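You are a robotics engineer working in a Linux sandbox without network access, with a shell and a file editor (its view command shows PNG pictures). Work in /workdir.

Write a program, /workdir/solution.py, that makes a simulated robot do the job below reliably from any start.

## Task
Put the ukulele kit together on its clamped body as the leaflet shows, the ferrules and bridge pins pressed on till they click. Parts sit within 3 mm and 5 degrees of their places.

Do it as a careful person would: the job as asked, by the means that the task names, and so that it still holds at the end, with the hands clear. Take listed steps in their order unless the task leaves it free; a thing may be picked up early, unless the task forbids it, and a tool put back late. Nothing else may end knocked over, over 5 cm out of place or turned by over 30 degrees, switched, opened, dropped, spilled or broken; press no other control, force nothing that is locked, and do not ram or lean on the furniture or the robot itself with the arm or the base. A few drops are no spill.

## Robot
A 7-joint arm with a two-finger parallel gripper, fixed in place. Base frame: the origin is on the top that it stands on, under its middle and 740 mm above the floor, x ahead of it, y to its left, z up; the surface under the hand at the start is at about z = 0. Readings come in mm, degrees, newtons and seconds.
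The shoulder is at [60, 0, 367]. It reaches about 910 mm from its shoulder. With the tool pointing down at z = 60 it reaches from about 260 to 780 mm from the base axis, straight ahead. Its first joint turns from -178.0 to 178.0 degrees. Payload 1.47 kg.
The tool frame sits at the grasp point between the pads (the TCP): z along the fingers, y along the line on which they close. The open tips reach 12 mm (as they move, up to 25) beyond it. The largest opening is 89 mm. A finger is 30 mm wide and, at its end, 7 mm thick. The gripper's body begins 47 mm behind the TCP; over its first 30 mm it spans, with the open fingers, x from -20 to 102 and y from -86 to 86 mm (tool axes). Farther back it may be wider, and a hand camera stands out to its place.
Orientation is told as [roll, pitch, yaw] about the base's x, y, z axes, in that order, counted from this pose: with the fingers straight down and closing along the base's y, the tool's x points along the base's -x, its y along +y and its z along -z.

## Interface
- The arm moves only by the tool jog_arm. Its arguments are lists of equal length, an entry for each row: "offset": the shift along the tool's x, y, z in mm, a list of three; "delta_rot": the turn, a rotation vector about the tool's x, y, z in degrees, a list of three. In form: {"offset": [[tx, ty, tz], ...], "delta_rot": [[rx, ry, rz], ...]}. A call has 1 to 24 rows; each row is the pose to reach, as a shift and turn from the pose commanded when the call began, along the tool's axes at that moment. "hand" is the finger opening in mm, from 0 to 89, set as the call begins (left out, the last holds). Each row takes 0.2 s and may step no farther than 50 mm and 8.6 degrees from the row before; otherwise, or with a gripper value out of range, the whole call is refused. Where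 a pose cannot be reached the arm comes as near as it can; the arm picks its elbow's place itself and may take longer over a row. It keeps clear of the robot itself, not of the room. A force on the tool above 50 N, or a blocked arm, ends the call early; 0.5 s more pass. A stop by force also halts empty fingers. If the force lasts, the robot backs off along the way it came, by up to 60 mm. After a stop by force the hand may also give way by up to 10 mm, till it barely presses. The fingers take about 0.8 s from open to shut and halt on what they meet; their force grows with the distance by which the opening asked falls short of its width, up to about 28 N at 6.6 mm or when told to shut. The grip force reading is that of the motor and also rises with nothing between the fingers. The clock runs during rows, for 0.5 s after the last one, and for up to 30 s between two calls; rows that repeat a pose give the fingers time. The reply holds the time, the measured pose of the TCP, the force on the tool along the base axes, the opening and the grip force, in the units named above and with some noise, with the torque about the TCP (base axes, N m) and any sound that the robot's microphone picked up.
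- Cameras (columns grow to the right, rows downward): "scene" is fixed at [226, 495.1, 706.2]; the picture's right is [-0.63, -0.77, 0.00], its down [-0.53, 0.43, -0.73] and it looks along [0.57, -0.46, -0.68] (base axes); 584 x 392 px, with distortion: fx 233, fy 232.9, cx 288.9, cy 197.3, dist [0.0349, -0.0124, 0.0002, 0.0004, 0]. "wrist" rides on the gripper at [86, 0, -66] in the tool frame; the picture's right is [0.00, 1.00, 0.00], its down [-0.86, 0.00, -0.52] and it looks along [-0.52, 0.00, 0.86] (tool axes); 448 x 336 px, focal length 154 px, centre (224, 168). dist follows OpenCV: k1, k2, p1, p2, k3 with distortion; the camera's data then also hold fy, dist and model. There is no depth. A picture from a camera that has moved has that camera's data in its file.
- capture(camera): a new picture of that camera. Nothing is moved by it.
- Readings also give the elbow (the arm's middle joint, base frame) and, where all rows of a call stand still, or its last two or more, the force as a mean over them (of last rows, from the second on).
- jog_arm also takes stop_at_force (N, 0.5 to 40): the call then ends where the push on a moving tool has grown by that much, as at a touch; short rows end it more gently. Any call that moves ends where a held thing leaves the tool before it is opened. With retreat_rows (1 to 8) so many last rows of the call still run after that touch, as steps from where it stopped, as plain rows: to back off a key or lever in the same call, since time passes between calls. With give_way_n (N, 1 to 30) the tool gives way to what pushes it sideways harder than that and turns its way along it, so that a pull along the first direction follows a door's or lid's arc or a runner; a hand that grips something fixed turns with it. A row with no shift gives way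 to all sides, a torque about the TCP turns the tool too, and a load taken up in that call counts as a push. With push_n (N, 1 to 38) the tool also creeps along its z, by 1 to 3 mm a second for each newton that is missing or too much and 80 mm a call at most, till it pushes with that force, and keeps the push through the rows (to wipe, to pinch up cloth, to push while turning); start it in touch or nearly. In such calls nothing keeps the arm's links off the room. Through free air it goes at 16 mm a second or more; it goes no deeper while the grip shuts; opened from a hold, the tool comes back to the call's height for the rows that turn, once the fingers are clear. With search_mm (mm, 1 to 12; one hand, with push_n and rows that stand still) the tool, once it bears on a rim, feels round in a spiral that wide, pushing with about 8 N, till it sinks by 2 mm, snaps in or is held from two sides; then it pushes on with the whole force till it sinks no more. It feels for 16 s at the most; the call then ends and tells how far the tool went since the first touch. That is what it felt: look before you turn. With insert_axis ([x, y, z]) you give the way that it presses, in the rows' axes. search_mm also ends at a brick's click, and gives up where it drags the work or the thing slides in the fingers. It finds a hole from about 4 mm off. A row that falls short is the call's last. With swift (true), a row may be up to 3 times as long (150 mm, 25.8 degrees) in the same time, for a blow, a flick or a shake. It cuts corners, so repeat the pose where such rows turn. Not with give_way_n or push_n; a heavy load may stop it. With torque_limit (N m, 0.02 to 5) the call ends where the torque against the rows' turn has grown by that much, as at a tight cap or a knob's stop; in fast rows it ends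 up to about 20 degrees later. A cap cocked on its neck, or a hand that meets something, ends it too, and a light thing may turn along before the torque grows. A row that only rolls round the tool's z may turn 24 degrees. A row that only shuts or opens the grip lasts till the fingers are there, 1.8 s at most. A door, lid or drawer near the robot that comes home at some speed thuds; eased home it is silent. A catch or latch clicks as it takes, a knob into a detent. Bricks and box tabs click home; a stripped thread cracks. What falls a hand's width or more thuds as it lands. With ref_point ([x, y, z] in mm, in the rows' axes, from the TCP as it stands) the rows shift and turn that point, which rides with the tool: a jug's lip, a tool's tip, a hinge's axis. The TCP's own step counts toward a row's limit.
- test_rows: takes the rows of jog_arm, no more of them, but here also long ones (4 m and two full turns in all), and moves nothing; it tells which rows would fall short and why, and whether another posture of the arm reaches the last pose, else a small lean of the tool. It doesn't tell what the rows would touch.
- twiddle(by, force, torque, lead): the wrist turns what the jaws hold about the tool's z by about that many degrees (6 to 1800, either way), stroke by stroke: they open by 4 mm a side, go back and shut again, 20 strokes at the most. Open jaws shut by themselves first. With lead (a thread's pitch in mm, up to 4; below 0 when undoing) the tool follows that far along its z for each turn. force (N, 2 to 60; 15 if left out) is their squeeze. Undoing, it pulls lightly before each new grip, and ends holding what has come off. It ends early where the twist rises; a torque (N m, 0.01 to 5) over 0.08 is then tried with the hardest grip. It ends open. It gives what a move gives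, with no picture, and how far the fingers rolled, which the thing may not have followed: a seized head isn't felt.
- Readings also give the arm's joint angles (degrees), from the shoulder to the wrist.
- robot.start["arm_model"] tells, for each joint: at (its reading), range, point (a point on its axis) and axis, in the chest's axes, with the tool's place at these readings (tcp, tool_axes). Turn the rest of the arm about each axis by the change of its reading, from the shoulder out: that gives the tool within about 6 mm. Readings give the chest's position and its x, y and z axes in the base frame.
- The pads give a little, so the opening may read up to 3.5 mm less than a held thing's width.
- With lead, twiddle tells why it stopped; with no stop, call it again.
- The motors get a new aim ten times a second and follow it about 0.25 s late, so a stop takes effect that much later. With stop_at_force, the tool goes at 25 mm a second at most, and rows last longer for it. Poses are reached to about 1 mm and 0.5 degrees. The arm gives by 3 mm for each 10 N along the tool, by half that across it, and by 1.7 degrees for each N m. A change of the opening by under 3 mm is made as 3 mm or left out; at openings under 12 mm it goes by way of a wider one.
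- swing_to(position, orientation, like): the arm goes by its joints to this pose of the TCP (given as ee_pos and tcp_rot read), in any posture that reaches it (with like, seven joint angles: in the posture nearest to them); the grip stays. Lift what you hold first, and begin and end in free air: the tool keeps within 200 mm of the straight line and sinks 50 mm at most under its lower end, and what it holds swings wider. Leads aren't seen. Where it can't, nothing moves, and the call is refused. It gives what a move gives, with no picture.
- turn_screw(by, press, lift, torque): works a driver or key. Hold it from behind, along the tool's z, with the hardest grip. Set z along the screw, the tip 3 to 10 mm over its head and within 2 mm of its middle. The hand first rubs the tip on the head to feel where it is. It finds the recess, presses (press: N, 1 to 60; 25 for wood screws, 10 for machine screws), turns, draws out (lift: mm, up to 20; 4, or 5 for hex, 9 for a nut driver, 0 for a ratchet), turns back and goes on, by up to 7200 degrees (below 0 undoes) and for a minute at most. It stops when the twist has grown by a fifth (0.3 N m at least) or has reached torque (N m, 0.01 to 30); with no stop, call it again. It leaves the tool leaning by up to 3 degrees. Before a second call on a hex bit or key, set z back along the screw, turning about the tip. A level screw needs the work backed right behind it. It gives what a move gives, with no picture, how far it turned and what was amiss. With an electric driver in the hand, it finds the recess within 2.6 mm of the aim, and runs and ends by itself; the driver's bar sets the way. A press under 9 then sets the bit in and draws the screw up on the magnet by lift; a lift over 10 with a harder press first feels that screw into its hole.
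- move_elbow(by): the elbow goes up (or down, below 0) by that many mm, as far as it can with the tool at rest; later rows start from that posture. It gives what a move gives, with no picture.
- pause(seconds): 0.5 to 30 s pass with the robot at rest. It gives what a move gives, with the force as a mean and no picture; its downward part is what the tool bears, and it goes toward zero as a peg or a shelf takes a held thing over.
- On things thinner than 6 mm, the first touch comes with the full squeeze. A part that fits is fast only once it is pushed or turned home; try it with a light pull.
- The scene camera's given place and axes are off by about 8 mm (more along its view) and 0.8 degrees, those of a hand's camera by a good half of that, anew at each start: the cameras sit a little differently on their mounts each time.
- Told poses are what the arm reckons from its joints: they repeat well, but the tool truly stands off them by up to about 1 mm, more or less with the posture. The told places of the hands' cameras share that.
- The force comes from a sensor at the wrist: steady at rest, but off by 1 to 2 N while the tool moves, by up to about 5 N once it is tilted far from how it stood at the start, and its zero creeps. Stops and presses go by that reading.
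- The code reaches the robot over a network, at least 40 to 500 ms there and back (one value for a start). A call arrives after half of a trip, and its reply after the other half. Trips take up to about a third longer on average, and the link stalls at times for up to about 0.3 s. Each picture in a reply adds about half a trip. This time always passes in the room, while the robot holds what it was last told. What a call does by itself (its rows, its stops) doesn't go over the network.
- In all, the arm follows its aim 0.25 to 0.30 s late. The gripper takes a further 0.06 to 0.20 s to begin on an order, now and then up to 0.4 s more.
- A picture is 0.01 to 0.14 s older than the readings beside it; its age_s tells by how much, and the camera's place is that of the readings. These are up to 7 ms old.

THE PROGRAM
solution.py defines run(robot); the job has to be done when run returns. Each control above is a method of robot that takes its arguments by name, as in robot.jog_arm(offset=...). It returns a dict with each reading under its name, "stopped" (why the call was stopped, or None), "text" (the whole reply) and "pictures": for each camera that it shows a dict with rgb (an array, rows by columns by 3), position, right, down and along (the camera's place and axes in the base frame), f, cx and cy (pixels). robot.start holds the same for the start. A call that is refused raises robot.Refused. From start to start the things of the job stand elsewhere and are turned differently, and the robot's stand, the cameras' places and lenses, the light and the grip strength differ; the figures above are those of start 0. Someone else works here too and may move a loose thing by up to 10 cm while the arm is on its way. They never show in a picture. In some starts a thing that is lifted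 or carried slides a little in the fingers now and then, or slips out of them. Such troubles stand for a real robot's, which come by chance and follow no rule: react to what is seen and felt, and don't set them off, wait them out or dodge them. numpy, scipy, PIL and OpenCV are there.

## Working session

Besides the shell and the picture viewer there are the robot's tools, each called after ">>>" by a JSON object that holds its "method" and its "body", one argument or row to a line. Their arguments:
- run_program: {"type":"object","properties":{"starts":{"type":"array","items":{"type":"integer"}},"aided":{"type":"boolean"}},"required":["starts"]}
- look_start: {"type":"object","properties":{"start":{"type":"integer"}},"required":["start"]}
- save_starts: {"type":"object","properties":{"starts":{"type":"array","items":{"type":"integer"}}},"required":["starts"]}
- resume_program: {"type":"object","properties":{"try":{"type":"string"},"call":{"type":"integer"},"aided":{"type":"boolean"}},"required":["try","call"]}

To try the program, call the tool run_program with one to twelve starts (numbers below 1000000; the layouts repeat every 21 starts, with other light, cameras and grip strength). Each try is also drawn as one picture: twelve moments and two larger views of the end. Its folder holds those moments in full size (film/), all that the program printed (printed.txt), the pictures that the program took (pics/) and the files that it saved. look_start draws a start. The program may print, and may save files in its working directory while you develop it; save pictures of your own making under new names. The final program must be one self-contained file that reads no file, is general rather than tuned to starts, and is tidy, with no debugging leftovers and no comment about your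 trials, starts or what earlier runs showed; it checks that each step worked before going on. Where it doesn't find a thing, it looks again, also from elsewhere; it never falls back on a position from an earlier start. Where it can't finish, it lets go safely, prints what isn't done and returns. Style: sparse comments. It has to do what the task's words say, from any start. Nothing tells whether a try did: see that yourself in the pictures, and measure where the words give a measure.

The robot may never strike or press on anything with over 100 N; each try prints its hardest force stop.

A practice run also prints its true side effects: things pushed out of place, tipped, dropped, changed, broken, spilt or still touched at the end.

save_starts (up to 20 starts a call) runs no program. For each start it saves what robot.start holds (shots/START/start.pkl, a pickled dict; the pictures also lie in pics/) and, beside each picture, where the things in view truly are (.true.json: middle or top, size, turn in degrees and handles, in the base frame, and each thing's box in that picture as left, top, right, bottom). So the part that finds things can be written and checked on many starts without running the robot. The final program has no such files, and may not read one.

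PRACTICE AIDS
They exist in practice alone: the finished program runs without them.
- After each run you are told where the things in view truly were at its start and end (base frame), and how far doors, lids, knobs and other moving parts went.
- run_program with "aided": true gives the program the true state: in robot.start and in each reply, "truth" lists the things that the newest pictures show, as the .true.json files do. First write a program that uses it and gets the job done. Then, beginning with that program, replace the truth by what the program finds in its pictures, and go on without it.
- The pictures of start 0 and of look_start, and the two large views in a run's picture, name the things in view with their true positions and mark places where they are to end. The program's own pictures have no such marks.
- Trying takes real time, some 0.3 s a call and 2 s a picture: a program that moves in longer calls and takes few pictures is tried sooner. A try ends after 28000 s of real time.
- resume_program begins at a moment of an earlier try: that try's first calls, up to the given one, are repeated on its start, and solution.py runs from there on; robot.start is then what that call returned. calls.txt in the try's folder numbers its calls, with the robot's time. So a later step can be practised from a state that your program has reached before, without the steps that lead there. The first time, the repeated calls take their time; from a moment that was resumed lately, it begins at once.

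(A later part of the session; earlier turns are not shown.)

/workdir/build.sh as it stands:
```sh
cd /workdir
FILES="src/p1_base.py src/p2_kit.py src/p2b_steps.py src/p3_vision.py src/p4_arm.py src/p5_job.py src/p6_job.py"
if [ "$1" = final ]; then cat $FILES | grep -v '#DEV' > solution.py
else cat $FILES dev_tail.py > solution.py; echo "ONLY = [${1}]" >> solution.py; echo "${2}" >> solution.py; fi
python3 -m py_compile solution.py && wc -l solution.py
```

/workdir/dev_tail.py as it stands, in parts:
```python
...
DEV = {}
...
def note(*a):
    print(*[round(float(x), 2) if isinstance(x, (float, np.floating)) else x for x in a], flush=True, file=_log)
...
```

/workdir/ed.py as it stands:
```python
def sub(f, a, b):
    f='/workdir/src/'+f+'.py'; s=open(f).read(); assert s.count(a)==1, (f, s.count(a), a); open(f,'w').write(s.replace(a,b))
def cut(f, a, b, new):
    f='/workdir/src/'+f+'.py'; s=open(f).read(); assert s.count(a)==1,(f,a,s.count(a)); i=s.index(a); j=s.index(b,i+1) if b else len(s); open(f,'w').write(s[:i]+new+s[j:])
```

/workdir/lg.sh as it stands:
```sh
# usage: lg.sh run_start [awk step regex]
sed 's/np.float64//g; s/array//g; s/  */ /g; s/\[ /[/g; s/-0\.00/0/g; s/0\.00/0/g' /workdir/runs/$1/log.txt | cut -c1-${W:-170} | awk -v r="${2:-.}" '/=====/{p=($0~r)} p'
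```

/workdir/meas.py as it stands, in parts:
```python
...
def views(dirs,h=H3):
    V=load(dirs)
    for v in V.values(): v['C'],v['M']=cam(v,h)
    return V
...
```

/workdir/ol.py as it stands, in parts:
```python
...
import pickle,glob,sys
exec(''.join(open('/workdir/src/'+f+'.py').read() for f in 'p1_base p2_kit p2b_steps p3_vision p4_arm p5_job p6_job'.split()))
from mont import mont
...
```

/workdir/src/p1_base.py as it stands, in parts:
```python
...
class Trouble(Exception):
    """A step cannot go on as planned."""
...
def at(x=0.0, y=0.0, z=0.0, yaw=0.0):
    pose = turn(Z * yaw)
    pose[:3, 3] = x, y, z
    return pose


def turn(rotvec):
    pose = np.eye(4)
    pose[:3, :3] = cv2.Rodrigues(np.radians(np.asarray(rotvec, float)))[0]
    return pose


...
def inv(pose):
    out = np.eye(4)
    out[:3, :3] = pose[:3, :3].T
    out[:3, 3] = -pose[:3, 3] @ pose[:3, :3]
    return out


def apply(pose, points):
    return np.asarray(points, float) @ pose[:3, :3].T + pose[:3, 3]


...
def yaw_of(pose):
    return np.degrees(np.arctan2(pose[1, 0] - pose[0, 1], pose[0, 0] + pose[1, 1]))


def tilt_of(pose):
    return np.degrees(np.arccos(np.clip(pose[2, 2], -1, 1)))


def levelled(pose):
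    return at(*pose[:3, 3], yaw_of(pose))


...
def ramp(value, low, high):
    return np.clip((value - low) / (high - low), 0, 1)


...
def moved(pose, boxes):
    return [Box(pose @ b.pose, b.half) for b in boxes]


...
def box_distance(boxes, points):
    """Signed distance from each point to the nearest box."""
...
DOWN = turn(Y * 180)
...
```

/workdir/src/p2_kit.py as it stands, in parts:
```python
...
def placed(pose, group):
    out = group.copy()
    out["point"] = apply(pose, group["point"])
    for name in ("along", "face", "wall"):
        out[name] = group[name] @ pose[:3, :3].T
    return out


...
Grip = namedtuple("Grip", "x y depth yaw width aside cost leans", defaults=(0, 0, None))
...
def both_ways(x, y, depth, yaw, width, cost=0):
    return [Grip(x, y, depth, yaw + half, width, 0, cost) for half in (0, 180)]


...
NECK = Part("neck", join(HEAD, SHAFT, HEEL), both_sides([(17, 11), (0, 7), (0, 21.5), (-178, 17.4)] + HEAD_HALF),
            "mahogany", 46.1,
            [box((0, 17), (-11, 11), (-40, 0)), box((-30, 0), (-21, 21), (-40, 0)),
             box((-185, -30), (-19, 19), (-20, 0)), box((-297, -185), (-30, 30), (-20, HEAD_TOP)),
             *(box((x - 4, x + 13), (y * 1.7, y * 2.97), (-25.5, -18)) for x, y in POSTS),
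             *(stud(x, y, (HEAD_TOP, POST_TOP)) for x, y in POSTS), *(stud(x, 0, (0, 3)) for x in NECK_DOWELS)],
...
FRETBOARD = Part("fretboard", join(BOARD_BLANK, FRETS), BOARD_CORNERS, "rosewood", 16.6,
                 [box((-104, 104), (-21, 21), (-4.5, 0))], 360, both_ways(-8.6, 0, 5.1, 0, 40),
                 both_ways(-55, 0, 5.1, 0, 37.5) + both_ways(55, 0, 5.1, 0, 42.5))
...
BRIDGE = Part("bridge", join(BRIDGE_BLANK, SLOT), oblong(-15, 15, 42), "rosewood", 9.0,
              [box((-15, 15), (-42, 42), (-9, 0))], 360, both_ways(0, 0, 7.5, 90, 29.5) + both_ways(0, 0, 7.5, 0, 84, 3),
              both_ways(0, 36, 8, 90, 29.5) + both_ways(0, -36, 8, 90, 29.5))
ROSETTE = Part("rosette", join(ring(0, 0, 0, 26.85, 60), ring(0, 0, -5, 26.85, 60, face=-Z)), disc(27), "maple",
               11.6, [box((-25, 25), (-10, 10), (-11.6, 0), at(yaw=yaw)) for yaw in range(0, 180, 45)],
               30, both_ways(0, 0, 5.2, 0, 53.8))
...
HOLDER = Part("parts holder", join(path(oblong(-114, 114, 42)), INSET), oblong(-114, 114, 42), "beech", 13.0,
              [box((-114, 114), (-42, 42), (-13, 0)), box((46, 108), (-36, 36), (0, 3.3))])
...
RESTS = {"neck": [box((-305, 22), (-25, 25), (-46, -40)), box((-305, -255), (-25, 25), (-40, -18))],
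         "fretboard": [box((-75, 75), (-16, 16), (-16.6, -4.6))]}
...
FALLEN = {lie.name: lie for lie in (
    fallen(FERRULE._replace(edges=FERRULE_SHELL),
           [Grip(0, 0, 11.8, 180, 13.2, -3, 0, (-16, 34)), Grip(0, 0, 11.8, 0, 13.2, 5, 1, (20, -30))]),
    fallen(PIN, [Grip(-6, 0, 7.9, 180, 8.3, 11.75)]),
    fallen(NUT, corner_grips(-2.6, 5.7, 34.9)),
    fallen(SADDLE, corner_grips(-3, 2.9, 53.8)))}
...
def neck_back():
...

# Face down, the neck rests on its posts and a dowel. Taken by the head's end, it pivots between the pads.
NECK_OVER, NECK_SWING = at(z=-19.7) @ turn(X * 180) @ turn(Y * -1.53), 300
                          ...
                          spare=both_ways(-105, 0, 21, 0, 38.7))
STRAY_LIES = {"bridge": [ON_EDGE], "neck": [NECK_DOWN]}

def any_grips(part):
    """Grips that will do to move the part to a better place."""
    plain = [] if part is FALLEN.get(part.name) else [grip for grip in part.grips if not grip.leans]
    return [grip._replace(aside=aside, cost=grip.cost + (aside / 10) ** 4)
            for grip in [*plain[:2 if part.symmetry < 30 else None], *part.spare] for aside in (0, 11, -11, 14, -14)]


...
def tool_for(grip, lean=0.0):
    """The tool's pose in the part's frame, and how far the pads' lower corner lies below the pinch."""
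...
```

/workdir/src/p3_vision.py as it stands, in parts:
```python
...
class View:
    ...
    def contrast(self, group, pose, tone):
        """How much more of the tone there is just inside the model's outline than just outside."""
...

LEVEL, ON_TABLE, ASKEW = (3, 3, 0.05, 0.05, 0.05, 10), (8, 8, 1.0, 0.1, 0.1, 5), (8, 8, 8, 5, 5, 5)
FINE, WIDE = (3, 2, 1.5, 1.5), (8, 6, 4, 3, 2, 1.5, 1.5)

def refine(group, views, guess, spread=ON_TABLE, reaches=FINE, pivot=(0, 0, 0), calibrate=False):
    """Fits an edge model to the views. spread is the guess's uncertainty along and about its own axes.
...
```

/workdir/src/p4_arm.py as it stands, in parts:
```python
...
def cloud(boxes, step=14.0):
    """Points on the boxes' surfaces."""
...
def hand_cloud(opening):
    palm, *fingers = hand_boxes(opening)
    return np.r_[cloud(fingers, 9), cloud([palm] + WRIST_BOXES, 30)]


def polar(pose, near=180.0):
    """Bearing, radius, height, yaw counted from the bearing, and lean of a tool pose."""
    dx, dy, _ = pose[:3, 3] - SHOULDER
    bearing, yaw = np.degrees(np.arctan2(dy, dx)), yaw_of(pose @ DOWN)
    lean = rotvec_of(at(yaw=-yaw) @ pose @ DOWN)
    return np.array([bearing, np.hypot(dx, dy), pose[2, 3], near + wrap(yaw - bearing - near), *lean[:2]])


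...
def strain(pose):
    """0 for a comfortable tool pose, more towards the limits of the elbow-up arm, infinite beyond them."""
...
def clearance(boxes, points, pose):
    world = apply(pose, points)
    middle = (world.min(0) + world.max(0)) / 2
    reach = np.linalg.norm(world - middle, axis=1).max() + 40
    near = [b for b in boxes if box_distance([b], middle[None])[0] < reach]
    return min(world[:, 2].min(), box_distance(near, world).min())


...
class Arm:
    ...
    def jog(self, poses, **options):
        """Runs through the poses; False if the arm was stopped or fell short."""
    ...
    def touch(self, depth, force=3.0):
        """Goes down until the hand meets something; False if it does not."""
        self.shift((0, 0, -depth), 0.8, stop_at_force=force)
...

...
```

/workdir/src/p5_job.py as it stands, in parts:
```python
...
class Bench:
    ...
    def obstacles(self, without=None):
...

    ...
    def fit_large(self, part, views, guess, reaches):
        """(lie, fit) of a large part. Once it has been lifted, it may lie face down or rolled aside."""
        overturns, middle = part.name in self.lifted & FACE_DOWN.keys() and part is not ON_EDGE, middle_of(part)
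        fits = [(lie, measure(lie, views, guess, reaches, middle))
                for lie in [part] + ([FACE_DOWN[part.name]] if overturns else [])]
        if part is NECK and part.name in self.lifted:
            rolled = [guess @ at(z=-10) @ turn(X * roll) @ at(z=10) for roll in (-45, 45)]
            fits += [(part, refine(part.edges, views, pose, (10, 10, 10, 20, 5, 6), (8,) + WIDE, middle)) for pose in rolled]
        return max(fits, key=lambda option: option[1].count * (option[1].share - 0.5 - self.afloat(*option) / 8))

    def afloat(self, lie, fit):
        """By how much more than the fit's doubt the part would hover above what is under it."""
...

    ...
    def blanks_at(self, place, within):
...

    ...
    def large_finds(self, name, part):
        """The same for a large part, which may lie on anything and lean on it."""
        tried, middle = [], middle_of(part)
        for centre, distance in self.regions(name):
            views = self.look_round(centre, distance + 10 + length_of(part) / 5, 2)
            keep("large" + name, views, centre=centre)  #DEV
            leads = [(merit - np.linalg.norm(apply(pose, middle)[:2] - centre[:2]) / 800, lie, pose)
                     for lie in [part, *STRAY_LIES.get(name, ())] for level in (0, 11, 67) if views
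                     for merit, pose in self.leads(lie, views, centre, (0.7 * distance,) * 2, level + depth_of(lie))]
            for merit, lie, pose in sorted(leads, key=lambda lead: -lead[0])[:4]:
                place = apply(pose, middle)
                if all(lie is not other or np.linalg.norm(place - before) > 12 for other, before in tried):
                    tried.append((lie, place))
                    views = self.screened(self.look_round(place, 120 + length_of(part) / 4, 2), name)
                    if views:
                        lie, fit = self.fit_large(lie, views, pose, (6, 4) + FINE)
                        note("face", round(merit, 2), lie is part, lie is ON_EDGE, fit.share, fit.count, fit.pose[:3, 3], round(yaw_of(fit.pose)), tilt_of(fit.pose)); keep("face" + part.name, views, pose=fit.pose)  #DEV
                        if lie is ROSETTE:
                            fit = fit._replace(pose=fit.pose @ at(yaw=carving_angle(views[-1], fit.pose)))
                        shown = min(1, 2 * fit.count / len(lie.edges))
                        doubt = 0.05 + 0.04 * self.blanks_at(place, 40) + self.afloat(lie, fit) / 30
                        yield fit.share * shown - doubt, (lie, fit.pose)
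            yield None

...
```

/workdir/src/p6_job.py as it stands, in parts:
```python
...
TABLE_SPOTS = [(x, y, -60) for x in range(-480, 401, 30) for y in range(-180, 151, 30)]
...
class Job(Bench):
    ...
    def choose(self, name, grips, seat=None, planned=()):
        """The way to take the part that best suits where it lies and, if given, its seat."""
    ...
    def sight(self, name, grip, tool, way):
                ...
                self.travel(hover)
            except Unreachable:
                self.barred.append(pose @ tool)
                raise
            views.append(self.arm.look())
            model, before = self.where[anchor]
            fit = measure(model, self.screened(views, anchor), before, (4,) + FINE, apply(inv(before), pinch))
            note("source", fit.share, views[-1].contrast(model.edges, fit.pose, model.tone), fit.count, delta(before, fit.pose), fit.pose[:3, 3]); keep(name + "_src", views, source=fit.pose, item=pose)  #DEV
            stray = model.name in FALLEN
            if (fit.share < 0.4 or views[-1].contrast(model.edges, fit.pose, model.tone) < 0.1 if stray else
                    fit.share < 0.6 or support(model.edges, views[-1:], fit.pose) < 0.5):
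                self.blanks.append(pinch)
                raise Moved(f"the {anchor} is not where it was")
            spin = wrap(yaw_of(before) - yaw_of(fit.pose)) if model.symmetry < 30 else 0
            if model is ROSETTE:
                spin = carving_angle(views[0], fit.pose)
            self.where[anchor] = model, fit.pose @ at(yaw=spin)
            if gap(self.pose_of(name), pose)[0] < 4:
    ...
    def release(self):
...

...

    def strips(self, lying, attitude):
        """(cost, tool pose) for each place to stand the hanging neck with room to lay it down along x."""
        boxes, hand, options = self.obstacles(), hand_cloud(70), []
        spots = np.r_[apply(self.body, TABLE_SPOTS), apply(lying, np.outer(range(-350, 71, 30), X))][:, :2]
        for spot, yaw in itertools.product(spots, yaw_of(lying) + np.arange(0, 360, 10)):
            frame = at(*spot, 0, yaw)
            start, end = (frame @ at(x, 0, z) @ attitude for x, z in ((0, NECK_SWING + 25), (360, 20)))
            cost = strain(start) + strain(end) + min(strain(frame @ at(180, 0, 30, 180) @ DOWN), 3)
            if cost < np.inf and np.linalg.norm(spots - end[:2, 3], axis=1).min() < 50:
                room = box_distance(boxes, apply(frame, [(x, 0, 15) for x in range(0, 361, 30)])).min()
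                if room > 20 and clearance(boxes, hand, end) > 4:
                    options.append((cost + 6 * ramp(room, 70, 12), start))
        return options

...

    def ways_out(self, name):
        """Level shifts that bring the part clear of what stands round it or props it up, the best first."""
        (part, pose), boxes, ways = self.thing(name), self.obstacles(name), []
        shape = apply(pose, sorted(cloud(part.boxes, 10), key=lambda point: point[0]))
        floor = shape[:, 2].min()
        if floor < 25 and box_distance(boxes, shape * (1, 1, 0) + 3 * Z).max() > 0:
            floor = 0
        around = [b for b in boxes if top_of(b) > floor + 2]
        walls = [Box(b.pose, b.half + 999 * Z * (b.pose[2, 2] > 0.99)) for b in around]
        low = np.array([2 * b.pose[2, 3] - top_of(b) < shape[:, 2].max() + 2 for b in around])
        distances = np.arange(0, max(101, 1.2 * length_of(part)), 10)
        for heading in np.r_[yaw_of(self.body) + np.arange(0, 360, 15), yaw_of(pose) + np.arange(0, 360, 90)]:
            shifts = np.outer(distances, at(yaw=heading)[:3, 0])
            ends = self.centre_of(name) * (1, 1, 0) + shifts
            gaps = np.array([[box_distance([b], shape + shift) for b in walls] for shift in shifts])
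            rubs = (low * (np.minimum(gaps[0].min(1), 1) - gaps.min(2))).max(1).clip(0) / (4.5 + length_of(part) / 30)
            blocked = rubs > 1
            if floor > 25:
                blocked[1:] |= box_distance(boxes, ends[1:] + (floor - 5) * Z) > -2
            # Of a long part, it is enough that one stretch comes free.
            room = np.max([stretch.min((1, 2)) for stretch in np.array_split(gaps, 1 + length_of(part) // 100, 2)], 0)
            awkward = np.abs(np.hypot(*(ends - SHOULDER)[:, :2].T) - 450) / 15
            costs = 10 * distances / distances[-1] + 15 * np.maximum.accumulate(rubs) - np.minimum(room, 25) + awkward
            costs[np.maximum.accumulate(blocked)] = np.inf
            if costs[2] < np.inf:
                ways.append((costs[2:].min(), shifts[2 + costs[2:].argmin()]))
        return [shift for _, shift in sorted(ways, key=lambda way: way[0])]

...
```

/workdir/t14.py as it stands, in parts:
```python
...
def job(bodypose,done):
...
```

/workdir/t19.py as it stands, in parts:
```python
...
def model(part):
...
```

```bash
cd /workdir; cat > e1.py <<'EOF'
from ed import *
cut('p2_kit', '''# Face down, the neck rests''', '''STRAY_LIES =''', '''# Face down, the neck rests on its posts and a dowel. It is taken by the head's end and upended.
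NECK_OVER = at(z=-19.7) @ turn(X * 180) @ turn(Y * -1.53)
NECK_DOWN = NECK._replace(edges=placed(NECK_OVER, neck_back()), boxes=moved(NECK_OVER, NECK.boxes),
                          grips=[Grip(-284, 0, 15, 180, 58.5, 2, 0, (-22,)), Grip(-284, 0, 15, 0, 58.5, -2, 0, (22,))],
                          spare=both_ways(-105, 0, 21, 0, 38.7))
''')
sub('p5_job', '''            rolled = [guess @ at(z=-10) @ turn(X * roll) @ at(z=10) for roll in (-45, 45)]
            fits += [(part, refine(part.edges, views, pose, (10, 10, 10, 20, 5, 6), (8,) + WIDE, middle)) for pose in rolled]
''', '''            rolled = [refine(part.edges, views, guess @ at(z=-10) @ turn(X * roll) @ at(z=10), ROLLED, (8,) + WIDE, middle)
                      for roll in (-45, 45)]
            fits += [(part, fit) for fit in rolled if fit.share > 0.62 and tilt_of(fit.pose) < 65]
''')
sub('p3_vision', '''LEVEL, ON_TABLE, ASKEW = (3, 3, 0.05, 0.05, 0.05, 10), (8, 8, 1.0, 0.1, 0.1, 5), (8, 8, 8, 5, 5, 5)
''', '''LEVEL, ON_TABLE = (3, 3, 0.05, 0.05, 0.05, 10), (8, 8, 1.0, 0.1, 0.1, 5)
ASKEW, ROLLED = (8, 8, 8, 5, 5, 5), (10, 10, 10, 20, 5, 6)
''')
sub('p5_job', '''                        doubt = 0.05 + 0.04 * self.blanks_at(place, 40) + self.afloat(lie, fit) / 30
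                        yield fit.share * shown - doubt, (lie, fit.pose)''', '''                        doubt = 0.05 + 0.04 * self.blanks_at(place, 40) + self.afloat(lie, fit) / 30
                        yield fit.share * shown * (1.2 if lie is NECK_DOWN else 1) - doubt, (lie, fit.pose)''')
sub('p6_job', '''            stray = model.name in FALLEN
            if (fit.share < 0.4 or views[-1].contrast(model.edges, fit.pose, model.tone) < 0.1 if stray else''',
'''            faint = model.name in FALLEN or model is NECK_DOWN
            if (fit.share < 0.4 or views[-1].contrast(model.edges, fit.pose, model.tone) < 0.1 if faint else''')
cut('p6_job', '''    def strips(self, lying, attitude):''', '''    def ways_out(self, name):''', '''    def laying_path(self, height):
        """The tool's poses that lower the upended neck along x, from that height, while it pivots in the pads."""
        grasp = at(*-apply(inv(self.held), self.pinch)) @ inv(self.held)
        angles = np.radians(np.linspace(10, 90, 21))
        xs, zs = 335 * (np.sin(angles) - np.sin(angles[0])), 22 + (height - 22) * np.cos(angles) / np.cos(angles[0])
        return np.array([at(x, 0, z) @ turn(Y * angle) @ grasp for x, z, angle in zip(xs, zs, np.linspace(105, 47, 21))])

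    def lay_over(self, name):
        """Stands the face-down neck on its heel, on a free strip of the table, and lays it down on its back."""
        arm, boxes, hand, options = self.arm, self.obstacles(), hand_cloud(70), []
        lying, path = levelled(arm.aim @ self.held), self.laying_path(318)[::5]
        spots = np.r_[apply(self.body, TABLE_SPOTS), apply(lying, np.outer(range(-350, 71, 30), X))][:, :2]
        for spot, yaw in itertools.product(spots, yaw_of(lying) + np.arange(0, 360, 10)):
            frame = at(*spot, 0, yaw)
            strip, poses = apply(frame, [(x, 0, 15) for x in range(-50, 281, 30)]), frame @ path
            cost = strain(poses[0]) + strain(poses[-1]) + min(strain(frame @ at(100, 0, 30, 180) @ DOWN), 3)
            if cost < np.inf and all(np.linalg.norm(spots - end[:2], axis=1).min() < 50 for end in strip[[0, -1]]):
                room, wrists = box_distance(boxes, strip).min(), poses[:, :3, 3] - 230 * poses[:, :3, 2]
                if room > 20 and box_distance(boxes, wrists).min() > 80 and clearance(boxes, hand, poses[-1]) > 3:
                    options.append((cost + max(map(strain, poses)) + 6 * ramp(room, 70, 12), poses[0]))
        note("strips", len(options), np.sort([c for c, _ in options])[:4])  #DEV
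        if not self.visit(options, 6):
            raise Trouble(f"there is no room to turn the {name} over")
        frame = arm.aim @ inv(path[0])
        if not arm.touch(35):
            raise Trouble(f"the {name} has shifted too far in the fingers")
        note("stands", polar(arm.pose).round(), apply(arm.pose, self.pinch), arm.force)  #DEV
        arm.jog([frame @ pose for pose in self.laying_path(apply(arm.aim, self.pinch)[2])], stop_at_force=20)
        note("lowered", apply(arm.pose, self.pinch), arm.force)  #DEV
        arm.touch(25)
        self.trail[name].append(apply(frame, 130 * X))
        self.release()

''')
EOF
python3 e1.py; cat > t2.py <<'EOF'
from t17 import *
from t14 import job
import time,re,types
from collections import defaultdict
for s,P0 in ((3,at(403,148,21.9,-93)),(8,at(397,276,22,-104)),(11,at(351,-299,26,123)),(15,at(455,-32.5,21.3,-157))):
    log=open(f'runs/043_start{s}/log.txt').read()
    m=re.search(r'calibrated.*\] \[ *(\S+) +(\S+) +(\S+) *\] (\S+)',log); body=at(*map(float,m.groups()))
    j=job(body,0); j.lifted={'neck'}; j.blanks=[]
    for nm,p in (('fretboard',FRETBOARD),('bridge',BRIDGE),('rosette',ROSETTE),('parts holder',HOLDER),('neck',NECK)):
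        m=re.search(r'spot '+nm+r' \(np.float64\(\S+\), array\(\[ *(\S+), +(\S+), +(\S+) *\]\), (\S+),',log)
        P=at(*map(float,m.groups())); j.where[nm]=p,P
        if nm in RESTS: j.fixtures=j.fixtures+moved(P,RESTS[nm])
    j.where['neck']=NECK_DOWN,P0
    print(s,[round(float(j.choose('neck',[g]).cost),2) for g in NECK_DOWN.grips],j.choose('neck',any_grips(NECK_DOWN)).cost)
    del j.where['neck']
    for g in NECK_DOWN.grips:
        tool,ov=tool_for(g,g.leans[0]); j.held=inv(tool); j.pinch=apply(j.held,(g.x,0,-g.depth/2)); j.arm.aim=at(z=20)@P0@tool
        def visit(o,r):
            o=sorted(o,key=lambda x:x[0]); print('  ',g.yaw,len(o),[(round(float(c),1),polar(p).round().tolist()) for c,p in o[:2]], 'low', o and apply(o[0][1]@j.held,cloud(NECK_DOWN.boxes))[:,2].min()); return False
        j.visit=visit; t=time.time()
        try: j.lay_over('neck')
        except Trouble: pass
print(time.time()-t, clearance(NECK_DOWN.boxes[4:8],hand_cloud(58),tool))
EOF
python3 t2.py
```

```text
3 [3.76, 6.28] inf
   180 88 [(5.8, [18.0, 388.0, 323.0, 249.0, -0.0, 83.0]), (6.2, [22.0, 398.0, 323.0, 245.0, -0.0, 83.0])] low 19.15655879359614
   0 85 [(0.1, [-77.0, 266.0, 323.0, 234.0, 0.0, -83.0]), (0.4, [-76.0, 239.0, 323.0, 223.0, -0.0, -83.0])] low 19.15655879359614
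8 [inf, inf] 4.224081855385576
   180 89 [(5.6, [34.0, 447.0, 323.0, 242.0, -0.0, 83.0]), (6.1, [36.0, 420.0, 323.0, 250.0, -0.0, 83.0])] low 19.15655879359614
   0 78 [(0.2, [-43.0, 356.0, 323.0, 49.0, 0.0, -83.0]), (0.4, [-70.0, 258.0, 323.0, 246.0, 0.0, -83.0])] low 19.15655879359614
11 [inf, inf] 0.022433824106176913
   180 4 [(13.2, [11.0, 314.0, 323.0, 312.0, -0.0, 83.0]), (13.4, [7.0, 332.0, 323.0, 316.0, -0.0, 83.0])] low 19.15655879359614
   0 4 [(4.9, [11.0, 314.0, 323.0, 132.0, 0.0, -83.0]), (5.0, [7.0, 332.0, 323.0, 136.0, 0.0, -83.0])] low 19.15655879359614
15 [inf, inf] 2.8540524177896227
   180 55 [(5.3, [-17.0, 439.0, 323.0, 240.0, -0.0, 83.0]), (5.7, [-40.0, 390.0, 323.0, 83.0, -0.0, 83.0])] low 19.15655879359614
   0 50 [(0.0, [-112.0, 280.0, 323.0, 235.0, 0.0, -83.0]), (0.0, [-114.0, 305.0, 323.0, 247.0, 0.0, -83.0])] low 19.15655879359614
3.197504997253418 -15.076492668001759
```

```bash
cd /workdir; cat > e1.py <<'EOF'
from ed import *
sub('p2_kit', '''                          grips=[Grip(-284, 0, 15, 180, 58.5, 2, 0, (-22,)), Grip(-284, 0, 15, 0, 58.5, -2, 0, (22,))],
''', '''                          grips=[Grip(-285, 0, depth, yaw, 58.5, -2 * side, cost, (lean * side,))
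                                 for depth, lean, cost in ((14, 20, 0), (8, 0, 5)) for yaw, side in ((0, 1), (180, -1))],
''')
sub('p6_job', '''        return np.array([at(x, 0, z) @ turn(Y * angle) @ grasp for x, z, angle in zip(xs, zs, np.linspace(105, 47, 21))])
''', '''        swings = np.linspace(105, 25 + tilt_of(self.held @ DOWN), len(angles))
        return np.array([at(x, 0, z) @ turn(Y * swing) @ grasp for x, z, swing in zip(xs, zs, swings)])
''')
sub('p6_job', '''            if cost < np.inf and all(np.linalg.norm(spots - end[:2], axis=1).min() < 50 for end in strip[[0, -1]]):
''', '''            if cost < np.inf and all(end[0] > 80 and np.hypot(*(spots - end[:2]).T).min() < 30 for end in strip[[0, -1]]):
''')
EOF
python3 e1.py; sed -i "s/\[(round(float(c),1),polar(p).round().tolist()) for c,p in o\[:2\]\]/[(round(float(c),1),polar(p).round().tolist()) for c,p in o[:1]]/; s/, 'low'.*); return False/); return False/" t2.py; python3 t2.py
```

```text
3 [5.89, 3.42, 6.06, 5.09] inf
   0 53 [(1.3, [-71.0, 274.0, 322.0, 228.0, 0.0, -85.0])]
   180 54 [(6.1, [18.0, 388.0, 322.0, 249.0, -0.0, 85.0])]
   0 53 [(1.3, [-72.0, 272.0, 315.0, 229.0, 0.0, -105.0])]
   180 54 [(7.1, [19.0, 392.0, 315.0, 68.0, -0.0, 105.0])]
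8 [inf, inf, 8.87, 5.87] 4.224081855385576
   0 35 [(1.0, [-64.0, 267.0, 322.0, 250.0, 0.0, -85.0])]
   180 42 [(6.9, [7.0, 371.0, 322.0, 89.0, -0.0, 85.0])]
   0 33 [(1.0, [-64.0, 266.0, 315.0, 250.0, 0.0, -105.0])]
   180 40 [(8.6, [7.0, 370.0, 315.0, 89.0, -0.0, 105.0])]
11 [inf, inf, 12.89, 7.26] 0.022433824106176913
   0 1 [(5.7, [-68.0, 190.0, 322.0, 201.0, -0.0, -85.0])]
   180 1 [(20.7, [-68.0, 190.0, 322.0, 21.0, -0.0, 85.0])]
   0 1 [(5.7, [-68.0, 187.0, 315.0, 201.0, -0.0, -105.0])]
   180 1 [(21.2, [-68.0, 187.0, 315.0, 21.0, -0.0, 105.0])]
15 [inf, inf, 9.0, 5.04] 2.8540524177896227
   0 15 [(2.4, [-40.0, 390.0, 322.0, 263.0, -0.0, -85.0])]
   180 15 [(5.7, [-17.0, 439.0, 322.0, 240.0, -0.0, 85.0])]
   0 14 [(2.4, [-40.0, 390.0, 315.0, 263.0, 0.0, -105.0])]
   180 14 [(6.8, [-40.0, 390.0, 315.0, 83.0, -0.0, 105.0])]
2.045255422592163 -8.0825
```

```bash
cd /workdir; sh build.sh '"neck"' 'DROPS.update({k:"carry" for k in ONLY}); ATTEMPTS=2; DEV["short"]=1; DEV["go on"]=1; DEV["drop at"]=[(302,253.7,136.5),(325.6,394.8,139.1),(457.6,-350.9,137.7),(508.7,50.6,137.9)]'; nproc
```

```text
2397 solution.py
2
```

>>> {"method": "run_program", "body": {
  "starts": [3,8,15],
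  "aided": true
}}

```text
start 3: the program ran to its end; ended at 242 s after 130 calls; force stops 0; side effects: none; picture: runs/044_start3/film.png
truly, at the start (base frame, mm): ukulele neck middle [365.0, 373.0, 31.0], turned -89.0 degrees; fretboard middle [189.0, 250.0, 15.0], turned -94.0 degrees; bridge middle [51.0, 444.0, 5.0], turned -18.0 degrees; carved rosette middle [143.0, 438.0, 6.0], turned -57.0 degrees; bone nut middle [425.0, -268.0, 18.0], turned -25.0 degrees; bone saddle middle [459.0, -284.0, 19.0], turned -25.0 degrees; brass ferrule middle [364.0, -218.0, 18.0], turned -115.0 degrees; brass ferrule middle [347.0, -254.0, 18.0], turned -115.0 degrees; brass ferrule middle [397.0, -233.0, 18.0], turned -115.0 degrees; brass ferrule middle [380.0, -269.0, 18.0], turned -115.0 degrees; leaflet middle [585.0, 216.0, 133.0], turned -85.0 degrees; neck rest middle [365.0, 370.0, 14.0], turned -89.0 degrees
truly, at the end (base frame, mm): ukulele neck middle [430.0, -24.0, 23.0], turned -90.0 degrees; fretboard middle [189.0, 250.0, 15.0], turned -94.0 degrees; bridge middle [51.0, 444.0, 5.0], turned -18.0 degrees; carved rosette middle [143.0, 438.0, 6.0], turned -57.0 degrees; bone nut middle [425.0, -268.0, 18.0], turned -25.0 degrees; bone saddle middle [459.0, -284.0, 19.0], turned -25.0 degrees; brass ferrule middle [364.0, -218.0, 18.0], turned -115.0 degrees; brass ferrule middle [347.0, -254.0, 18.0], turned -115.0 degrees; brass ferrule middle [397.0, -233.0, 18.0], turned -115.0 degrees; brass ferrule middle [380.0, -269.0, 18.0], turned -115.0 degrees; leaflet middle [585.0, 216.0, 133.0], turned -85.0 degrees; neck rest middle [365.0, 371.0, 14.0], turned -89.0 degrees; fretboard rest middle [189.0, 252.0, 6.0],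 turned -94.0 degrees
neck - it slipped out of the fingers
neck - the neck has shifted too far in the fingers
FAILED neck the neck has shifted too far in the fingers
Not done: ferrule 1, ferrule 2, ferrule 3, ferrule 4, fretboard, nut, rosette, bridge, bridge pin 1, bridge pin 2, bridge pin 3, bridge pin 4, saddle.

start 8: the program ran to its end; ended at 195 s after 109 calls; force stops 0; side effects: none; picture: runs/044_start8/film.png
truly, at the start (base frame, mm): ukulele neck middle [395.0, 526.0, 31.0], turned -92.0 degrees; fretboard middle [127.0, 379.0, 15.0], turned -94.0 degrees; bridge middle [143.0, 561.0, 5.0], turned -30.0 degrees; carved rosette middle [230.0, 633.0, 6.0], turned -124.0 degrees; bone nut middle [454.0, -109.0, 18.0], turned -4.0 degrees; bone saddle middle [492.0, -111.0, 19.0], turned -4.0 degrees; brass ferrule middle [380.0, -83.0, 18.0], turned -94.0 degrees; brass ferrule middle [377.0, -123.0, 18.0], turned -94.0 degrees; brass ferrule middle [415.0, -86.0, 18.0], turned -94.0 degrees; brass ferrule middle [413.0, -126.0, 18.0], turned -94.0 degrees; neck rest middle [395.0, 523.0, 14.0], turned -92.0 degrees
truly, at the end (base frame, mm): ukulele neck middle [415.0, 412.0, 26.0], turned -107.0 degrees; fretboard middle [127.0, 379.0, 15.0], turned -94.0 degrees; bridge middle [143.0, 561.0, 5.0], turned -30.0 degrees; carved rosette middle [230.0, 633.0, 6.0], turned -124.0 degrees; leaflet middle [595.0, 332.0, 133.0], turned -95.0 degrees; neck rest middle [395.0, 523.0, 14.0], turned -92.0 degrees; fretboard rest middle [127.0, 380.0, 6.0], turned -94.0 degrees
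neck - it slipped out of the fingers
neck - it slipped out of the fingers
FAILED neck it slipped out of the fingers
Not done: ferrule 1, ferrule 2, ferrule 3, ferrule 4, fretboard, nut, rosette, bridge, bridge pin 1, bridge pin 2, bridge pin 3, bridge pin 4, saddle.

start 15: the program ran to its end; ended at 366 s after 207 calls; force stops 0; side effects: none; picture: runs/044_start15/film.png
truly, at the start (base frame, mm): ukulele neck middle [652.0, 115.0, 31.0], turned -134.0 degrees; fretboard middle [360.0, 163.0, 15.0], turned -101.0 degrees; bridge middle [505.0, 272.0, 5.0], turned -72.0 degrees; carved rosette middle [577.0, 235.0, 6.0], turned -132.0 degrees; bone nut middle [220.0, -361.0, 18.0], turned -37.0 degrees; bone saddle middle [251.0, -384.0, 19.0], turned -37.0 degrees; brass ferrule middle [171.0, -299.0, 18.0], turned -127.0 degrees; brass ferrule middle [147.0, -331.0, 18.0], turned -127.0 degrees; brass ferrule middle [200.0, -321.0, 18.0], turned -127.0 degrees; brass ferrule middle [176.0, -353.0, 18.0], turned -127.0 degrees; leaflet middle [566.0, -248.0, 133.0], turned -133.0 degrees; parts holder middle [174.0, -326.0, 8.0], turned -127.0 degrees
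truly, at the end (base frame, mm): ukulele neck middle [454.0, 57.0, 51.0], turned -135.0 degrees; fretboard middle [360.0, 163.0, 15.0], turned -101.0 degrees; bridge middle [505.0, 272.0, 5.0], turned -72.0 degrees; carved rosette middle [577.0, 235.0, 6.0], turned -132.0 degrees; bone nut middle [220.0, -361.0, 18.0], turned -37.0 degrees; bone saddle middle [251.0, -384.0, 19.0], turned -37.0 degrees; neck rest middle [650.0, 112.0, 14.0], turned -134.0 degrees; fretboard rest middle [360.0, 164.0, 6.0], turned -101.0 degrees
neck - it slipped out of the fingers
Not done: ferrule 1, ferrule 2, ferrule 3, ferrule 4, fretboard, nut, rosette, bridge, bridge pin 1, bridge pin 2, bridge pin 3, bridge pin 4, saddle.
```

```bash
cd /workdir; for s in 3 8 15; do echo "## $s"; W=150 sh lg.sh 044_start$s '= neck' | grep -v 'straighten\|push' | awk '/DEV drop/{p=1} p' | head -22; done
```

```text
## 3
DEV drop carry [302.20 253.70 136.10]
 !! 105.8 ['heard: thud'] 44.5 [302.2, 253.9, 135.9]
TROUBLE it slipped out of the fingers
leaflet 0.99 163 [-161.70 209.84 -64.66 -0.01 0.07 4.83]
face 1.23 False False 0.84 609 [416.45 149.15 29.42] -88 9.89
choose 3.44 (-285, 0, 14, 180, 58.5, 2, 0, (-20,)) 0 [52.00 564.00 36.00 222.00 -10 -21.00] True 
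source 0.6 0.21 627 [-0.19 -0.40 2.15 -0.34 -0.57 -0.23] [416.42 149.37 31.60]
at [0.05 -0.53 0.21 -0.25 -0.12 -0.04] [-0.10 -0.20 0.60]
closed 58.1 28.0 [-0.20 -0.20 0.70]
strips 73 [5.54 5.85 6.04 6.47]
TROUBLE the neck has shifted too far in the fingers
put down [20 393.00 32.00 250 0 -20] [430.24 -161.42 20.90]
FAILED neck the neck has shifted too far in the fingers
## 8
DEV drop carry [325.20 395.10 138.10]
 !! 103.4 ['heard: thud'] 44.4 [325.1, 395.0, 138.5]
TROUBLE it slipped out of the fingers
leaflet 0.98 154 [-192.71 219.22 -64.98 0.11 0.05 -5.03]
face 1.31 False False 0.83 595 [397.98 278.91 31.55] -99 17.59
choose 0.08 (-105, 0, 21, 180, 38.7, 0, 0.0, None) 0 [47.00 522.00 33.00 214.00 -18.00 -1.00] True 
source 0.78 0.47 264 [-0.02 -0.15 0.27 -2.95 0.88 -0.05] [397.92 278.94 31.85]
at [-0.07 -0.55 -0.11 0.07 0.22 0.24] [-0.10 -0.10 0.30]
closed 37.2 27.6 [0 -0.20 0.50]
 !! 186.5 [] stopped in row 3: the held thing left the tool; the commanded pose is 0.0 [408.6, 375.2, 117.0]
TROUBLE it slipped out of the fingers
FAILED neck it slipped out of the fingers
## 15
DEV drop carry [509.90 52.30 136.90]
 !! 116.3 ['heard: thud'] 44.4 [509.0, 52.0, 136.4]
TROUBLE it slipped out of the fingers
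leaflet 1.0 139 [-76.73 200.45 -65.47 -0.19 0.04 2.17]
face 1.37 False False 0.78 625 [514.04 -95.20 22.78] -137 0.0
choose 5.09 (-285, 0, 8, 180, 58.5, 2, 5, (0,)) 0 [9.00 670 36.00 215.00 0 0] True 
 !! short ((3.0002206663301423), (0.200696104516021)) [-1.3, 62.1, 16.1, 68.6, -18.1, 51.8, -25.7] [0 -0.40 0]
source 0.64 0.43 552 [-0.88 -1.33 -1.28 0 0 -0.42] [513.76 -93.63 21.50]
at [-0.18 0.28 -0.16 0.10 -0.10 -0.06] [0 -0.50 -0.10]
closed 58.0 26.9 [0 -0.40 0.10]
strips 12 [8.42 9.47 9.58 9.66]
stands [-40 388.00 297.00 94.00 1.00 105.00] [345.51 -264.51 299.41] [0.40 -1.10 -6.90]
lowered [512.75 -42.79 24.53] [-3.00 -0.80 3.70]
face 1.55 True False 0.87 487 [355.93 -253.37 41.07] -127 3.32
choose 0.31 (-105, 0, 12, 0, 38.7, 0, 0, None) 0 [-25.00 397.00 47.00 78.00 0 3.00] [5.00 370 78.00 40 0 0] 
source 0.89 0.66 611 [-0.13 0.10 -0.56 0.23 0.13 0.05] [356.07 -253.35 40.50]
at [0.14 -0.12 0.16 0.11 -0.19 -0.08] [-0.10 -0.20 -0.40]
closed 38.8 26.9 [-0.30 -0.30 0]
in hand 0.89 280 [-0.33 -0.04 0.02 0.03 0.06 -0.23]
in hand 0.86 280 [-0.06 0.01 -0.05 -0.01 0.01 0.02]
socket 1.0 65 [0.13 0.26 0.38] [-0.11 -0.04 0.04 0.01 -0.02 -0.03]
settled [-0.50 0] [-0.45 0.19 0.12 0.15 -0.04 0.18]
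```

View /workdir/runs/044_start3/film.png

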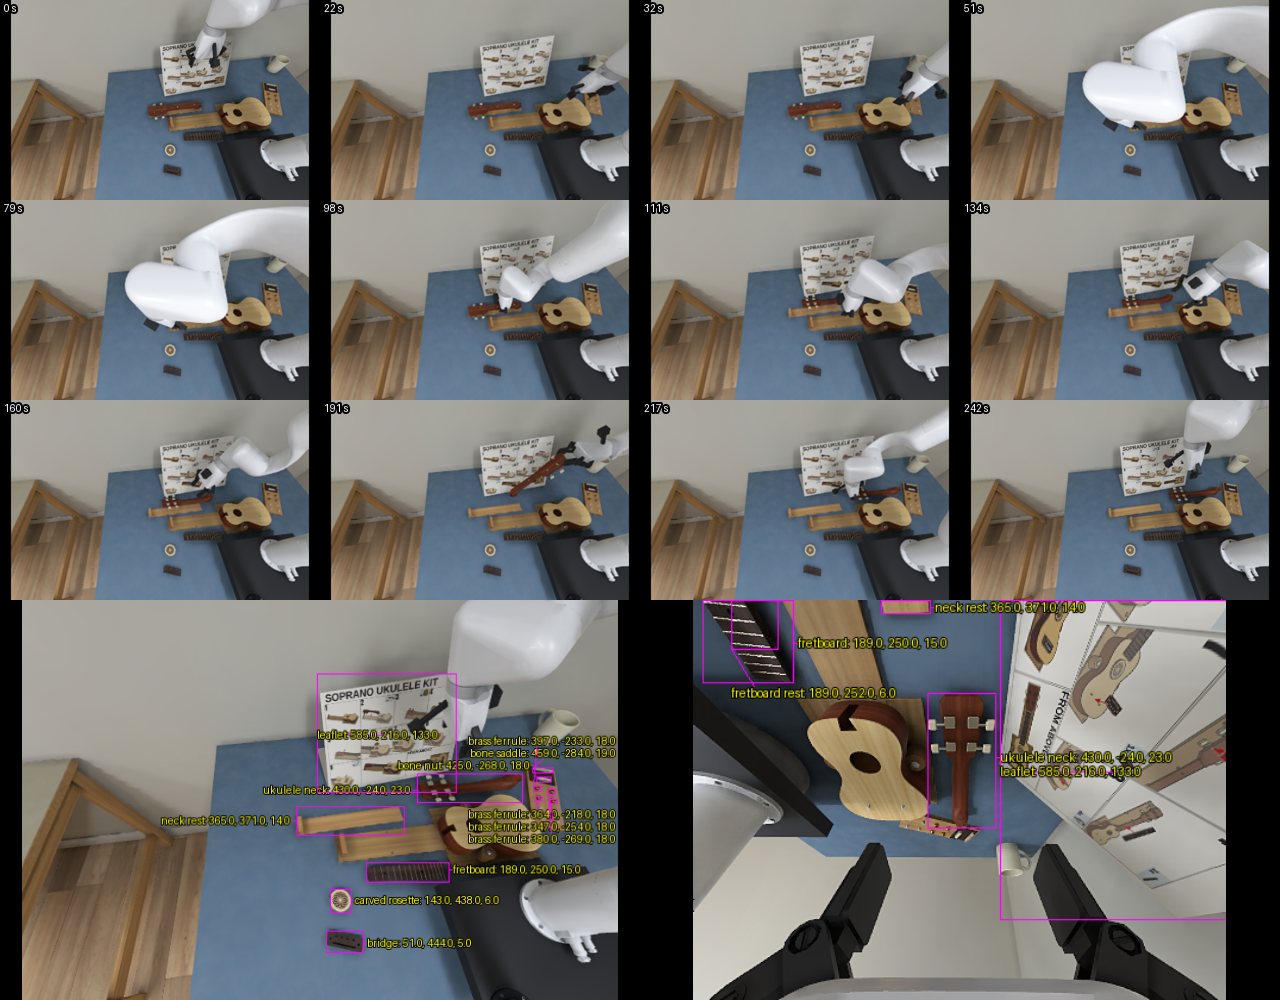

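```bash
cd /workdir; awk '$0 ~ /(18[0-9]|19[0-9]|20[0-9])\.[0-9] s/' runs/044_start3/calls.txt | cut -c1-260 | head -12; sed -n 112,122p runs/044_start3/calls.txt | cut -c1-220
```

```text
103 181.7 s jog_arm
104 184.9 s test_rows
105 191.2 s jog_arm
106 192.5 s jog_arm
107 193.5 s jog_arm
108 195.4 s swing_to
109 196.8 s jog_arm
110 202.3 s jog_arm
111 207.0 s jog_arm
112 210.7 s jog_arm
113 211.3 s test_rows
114 217.0 s jog_arm
115 217.9 s jog_arm
116 219.0 s jog_arm
117 221.1 s swing_to
118 222.6 s jog_arm
119 223.8 s jog_arm
120 227.4 s jog_arm
121 228.4 s jog_arm
122 229.9 s jog_arm
```

```bash
cd /workdir; cat > e1.py <<'EOF'
from ed import *
sub('p6_job', '''        if not arm.touch(35):
            raise Trouble(f"the {name} has shifted too far in the fingers")
''', '''        arm.touch(20)
''')
sub('p2_kit', "spare=both_ways(-105, 0, 21, 0, 38.7))", "spare=both_ways(-105, 0, 21, 0, 38.7, 8))")
EOF
python3 e1.py; sh build.sh '' ''; tail -5 solution.py
```

```text
2396 solution.py
    except Trouble as t:
        print("FAILED", step.name, t); note("FAILED", step.name, t); DEV["failed"].append(step.name)
Job.fit_part = _f
ONLY = []
```

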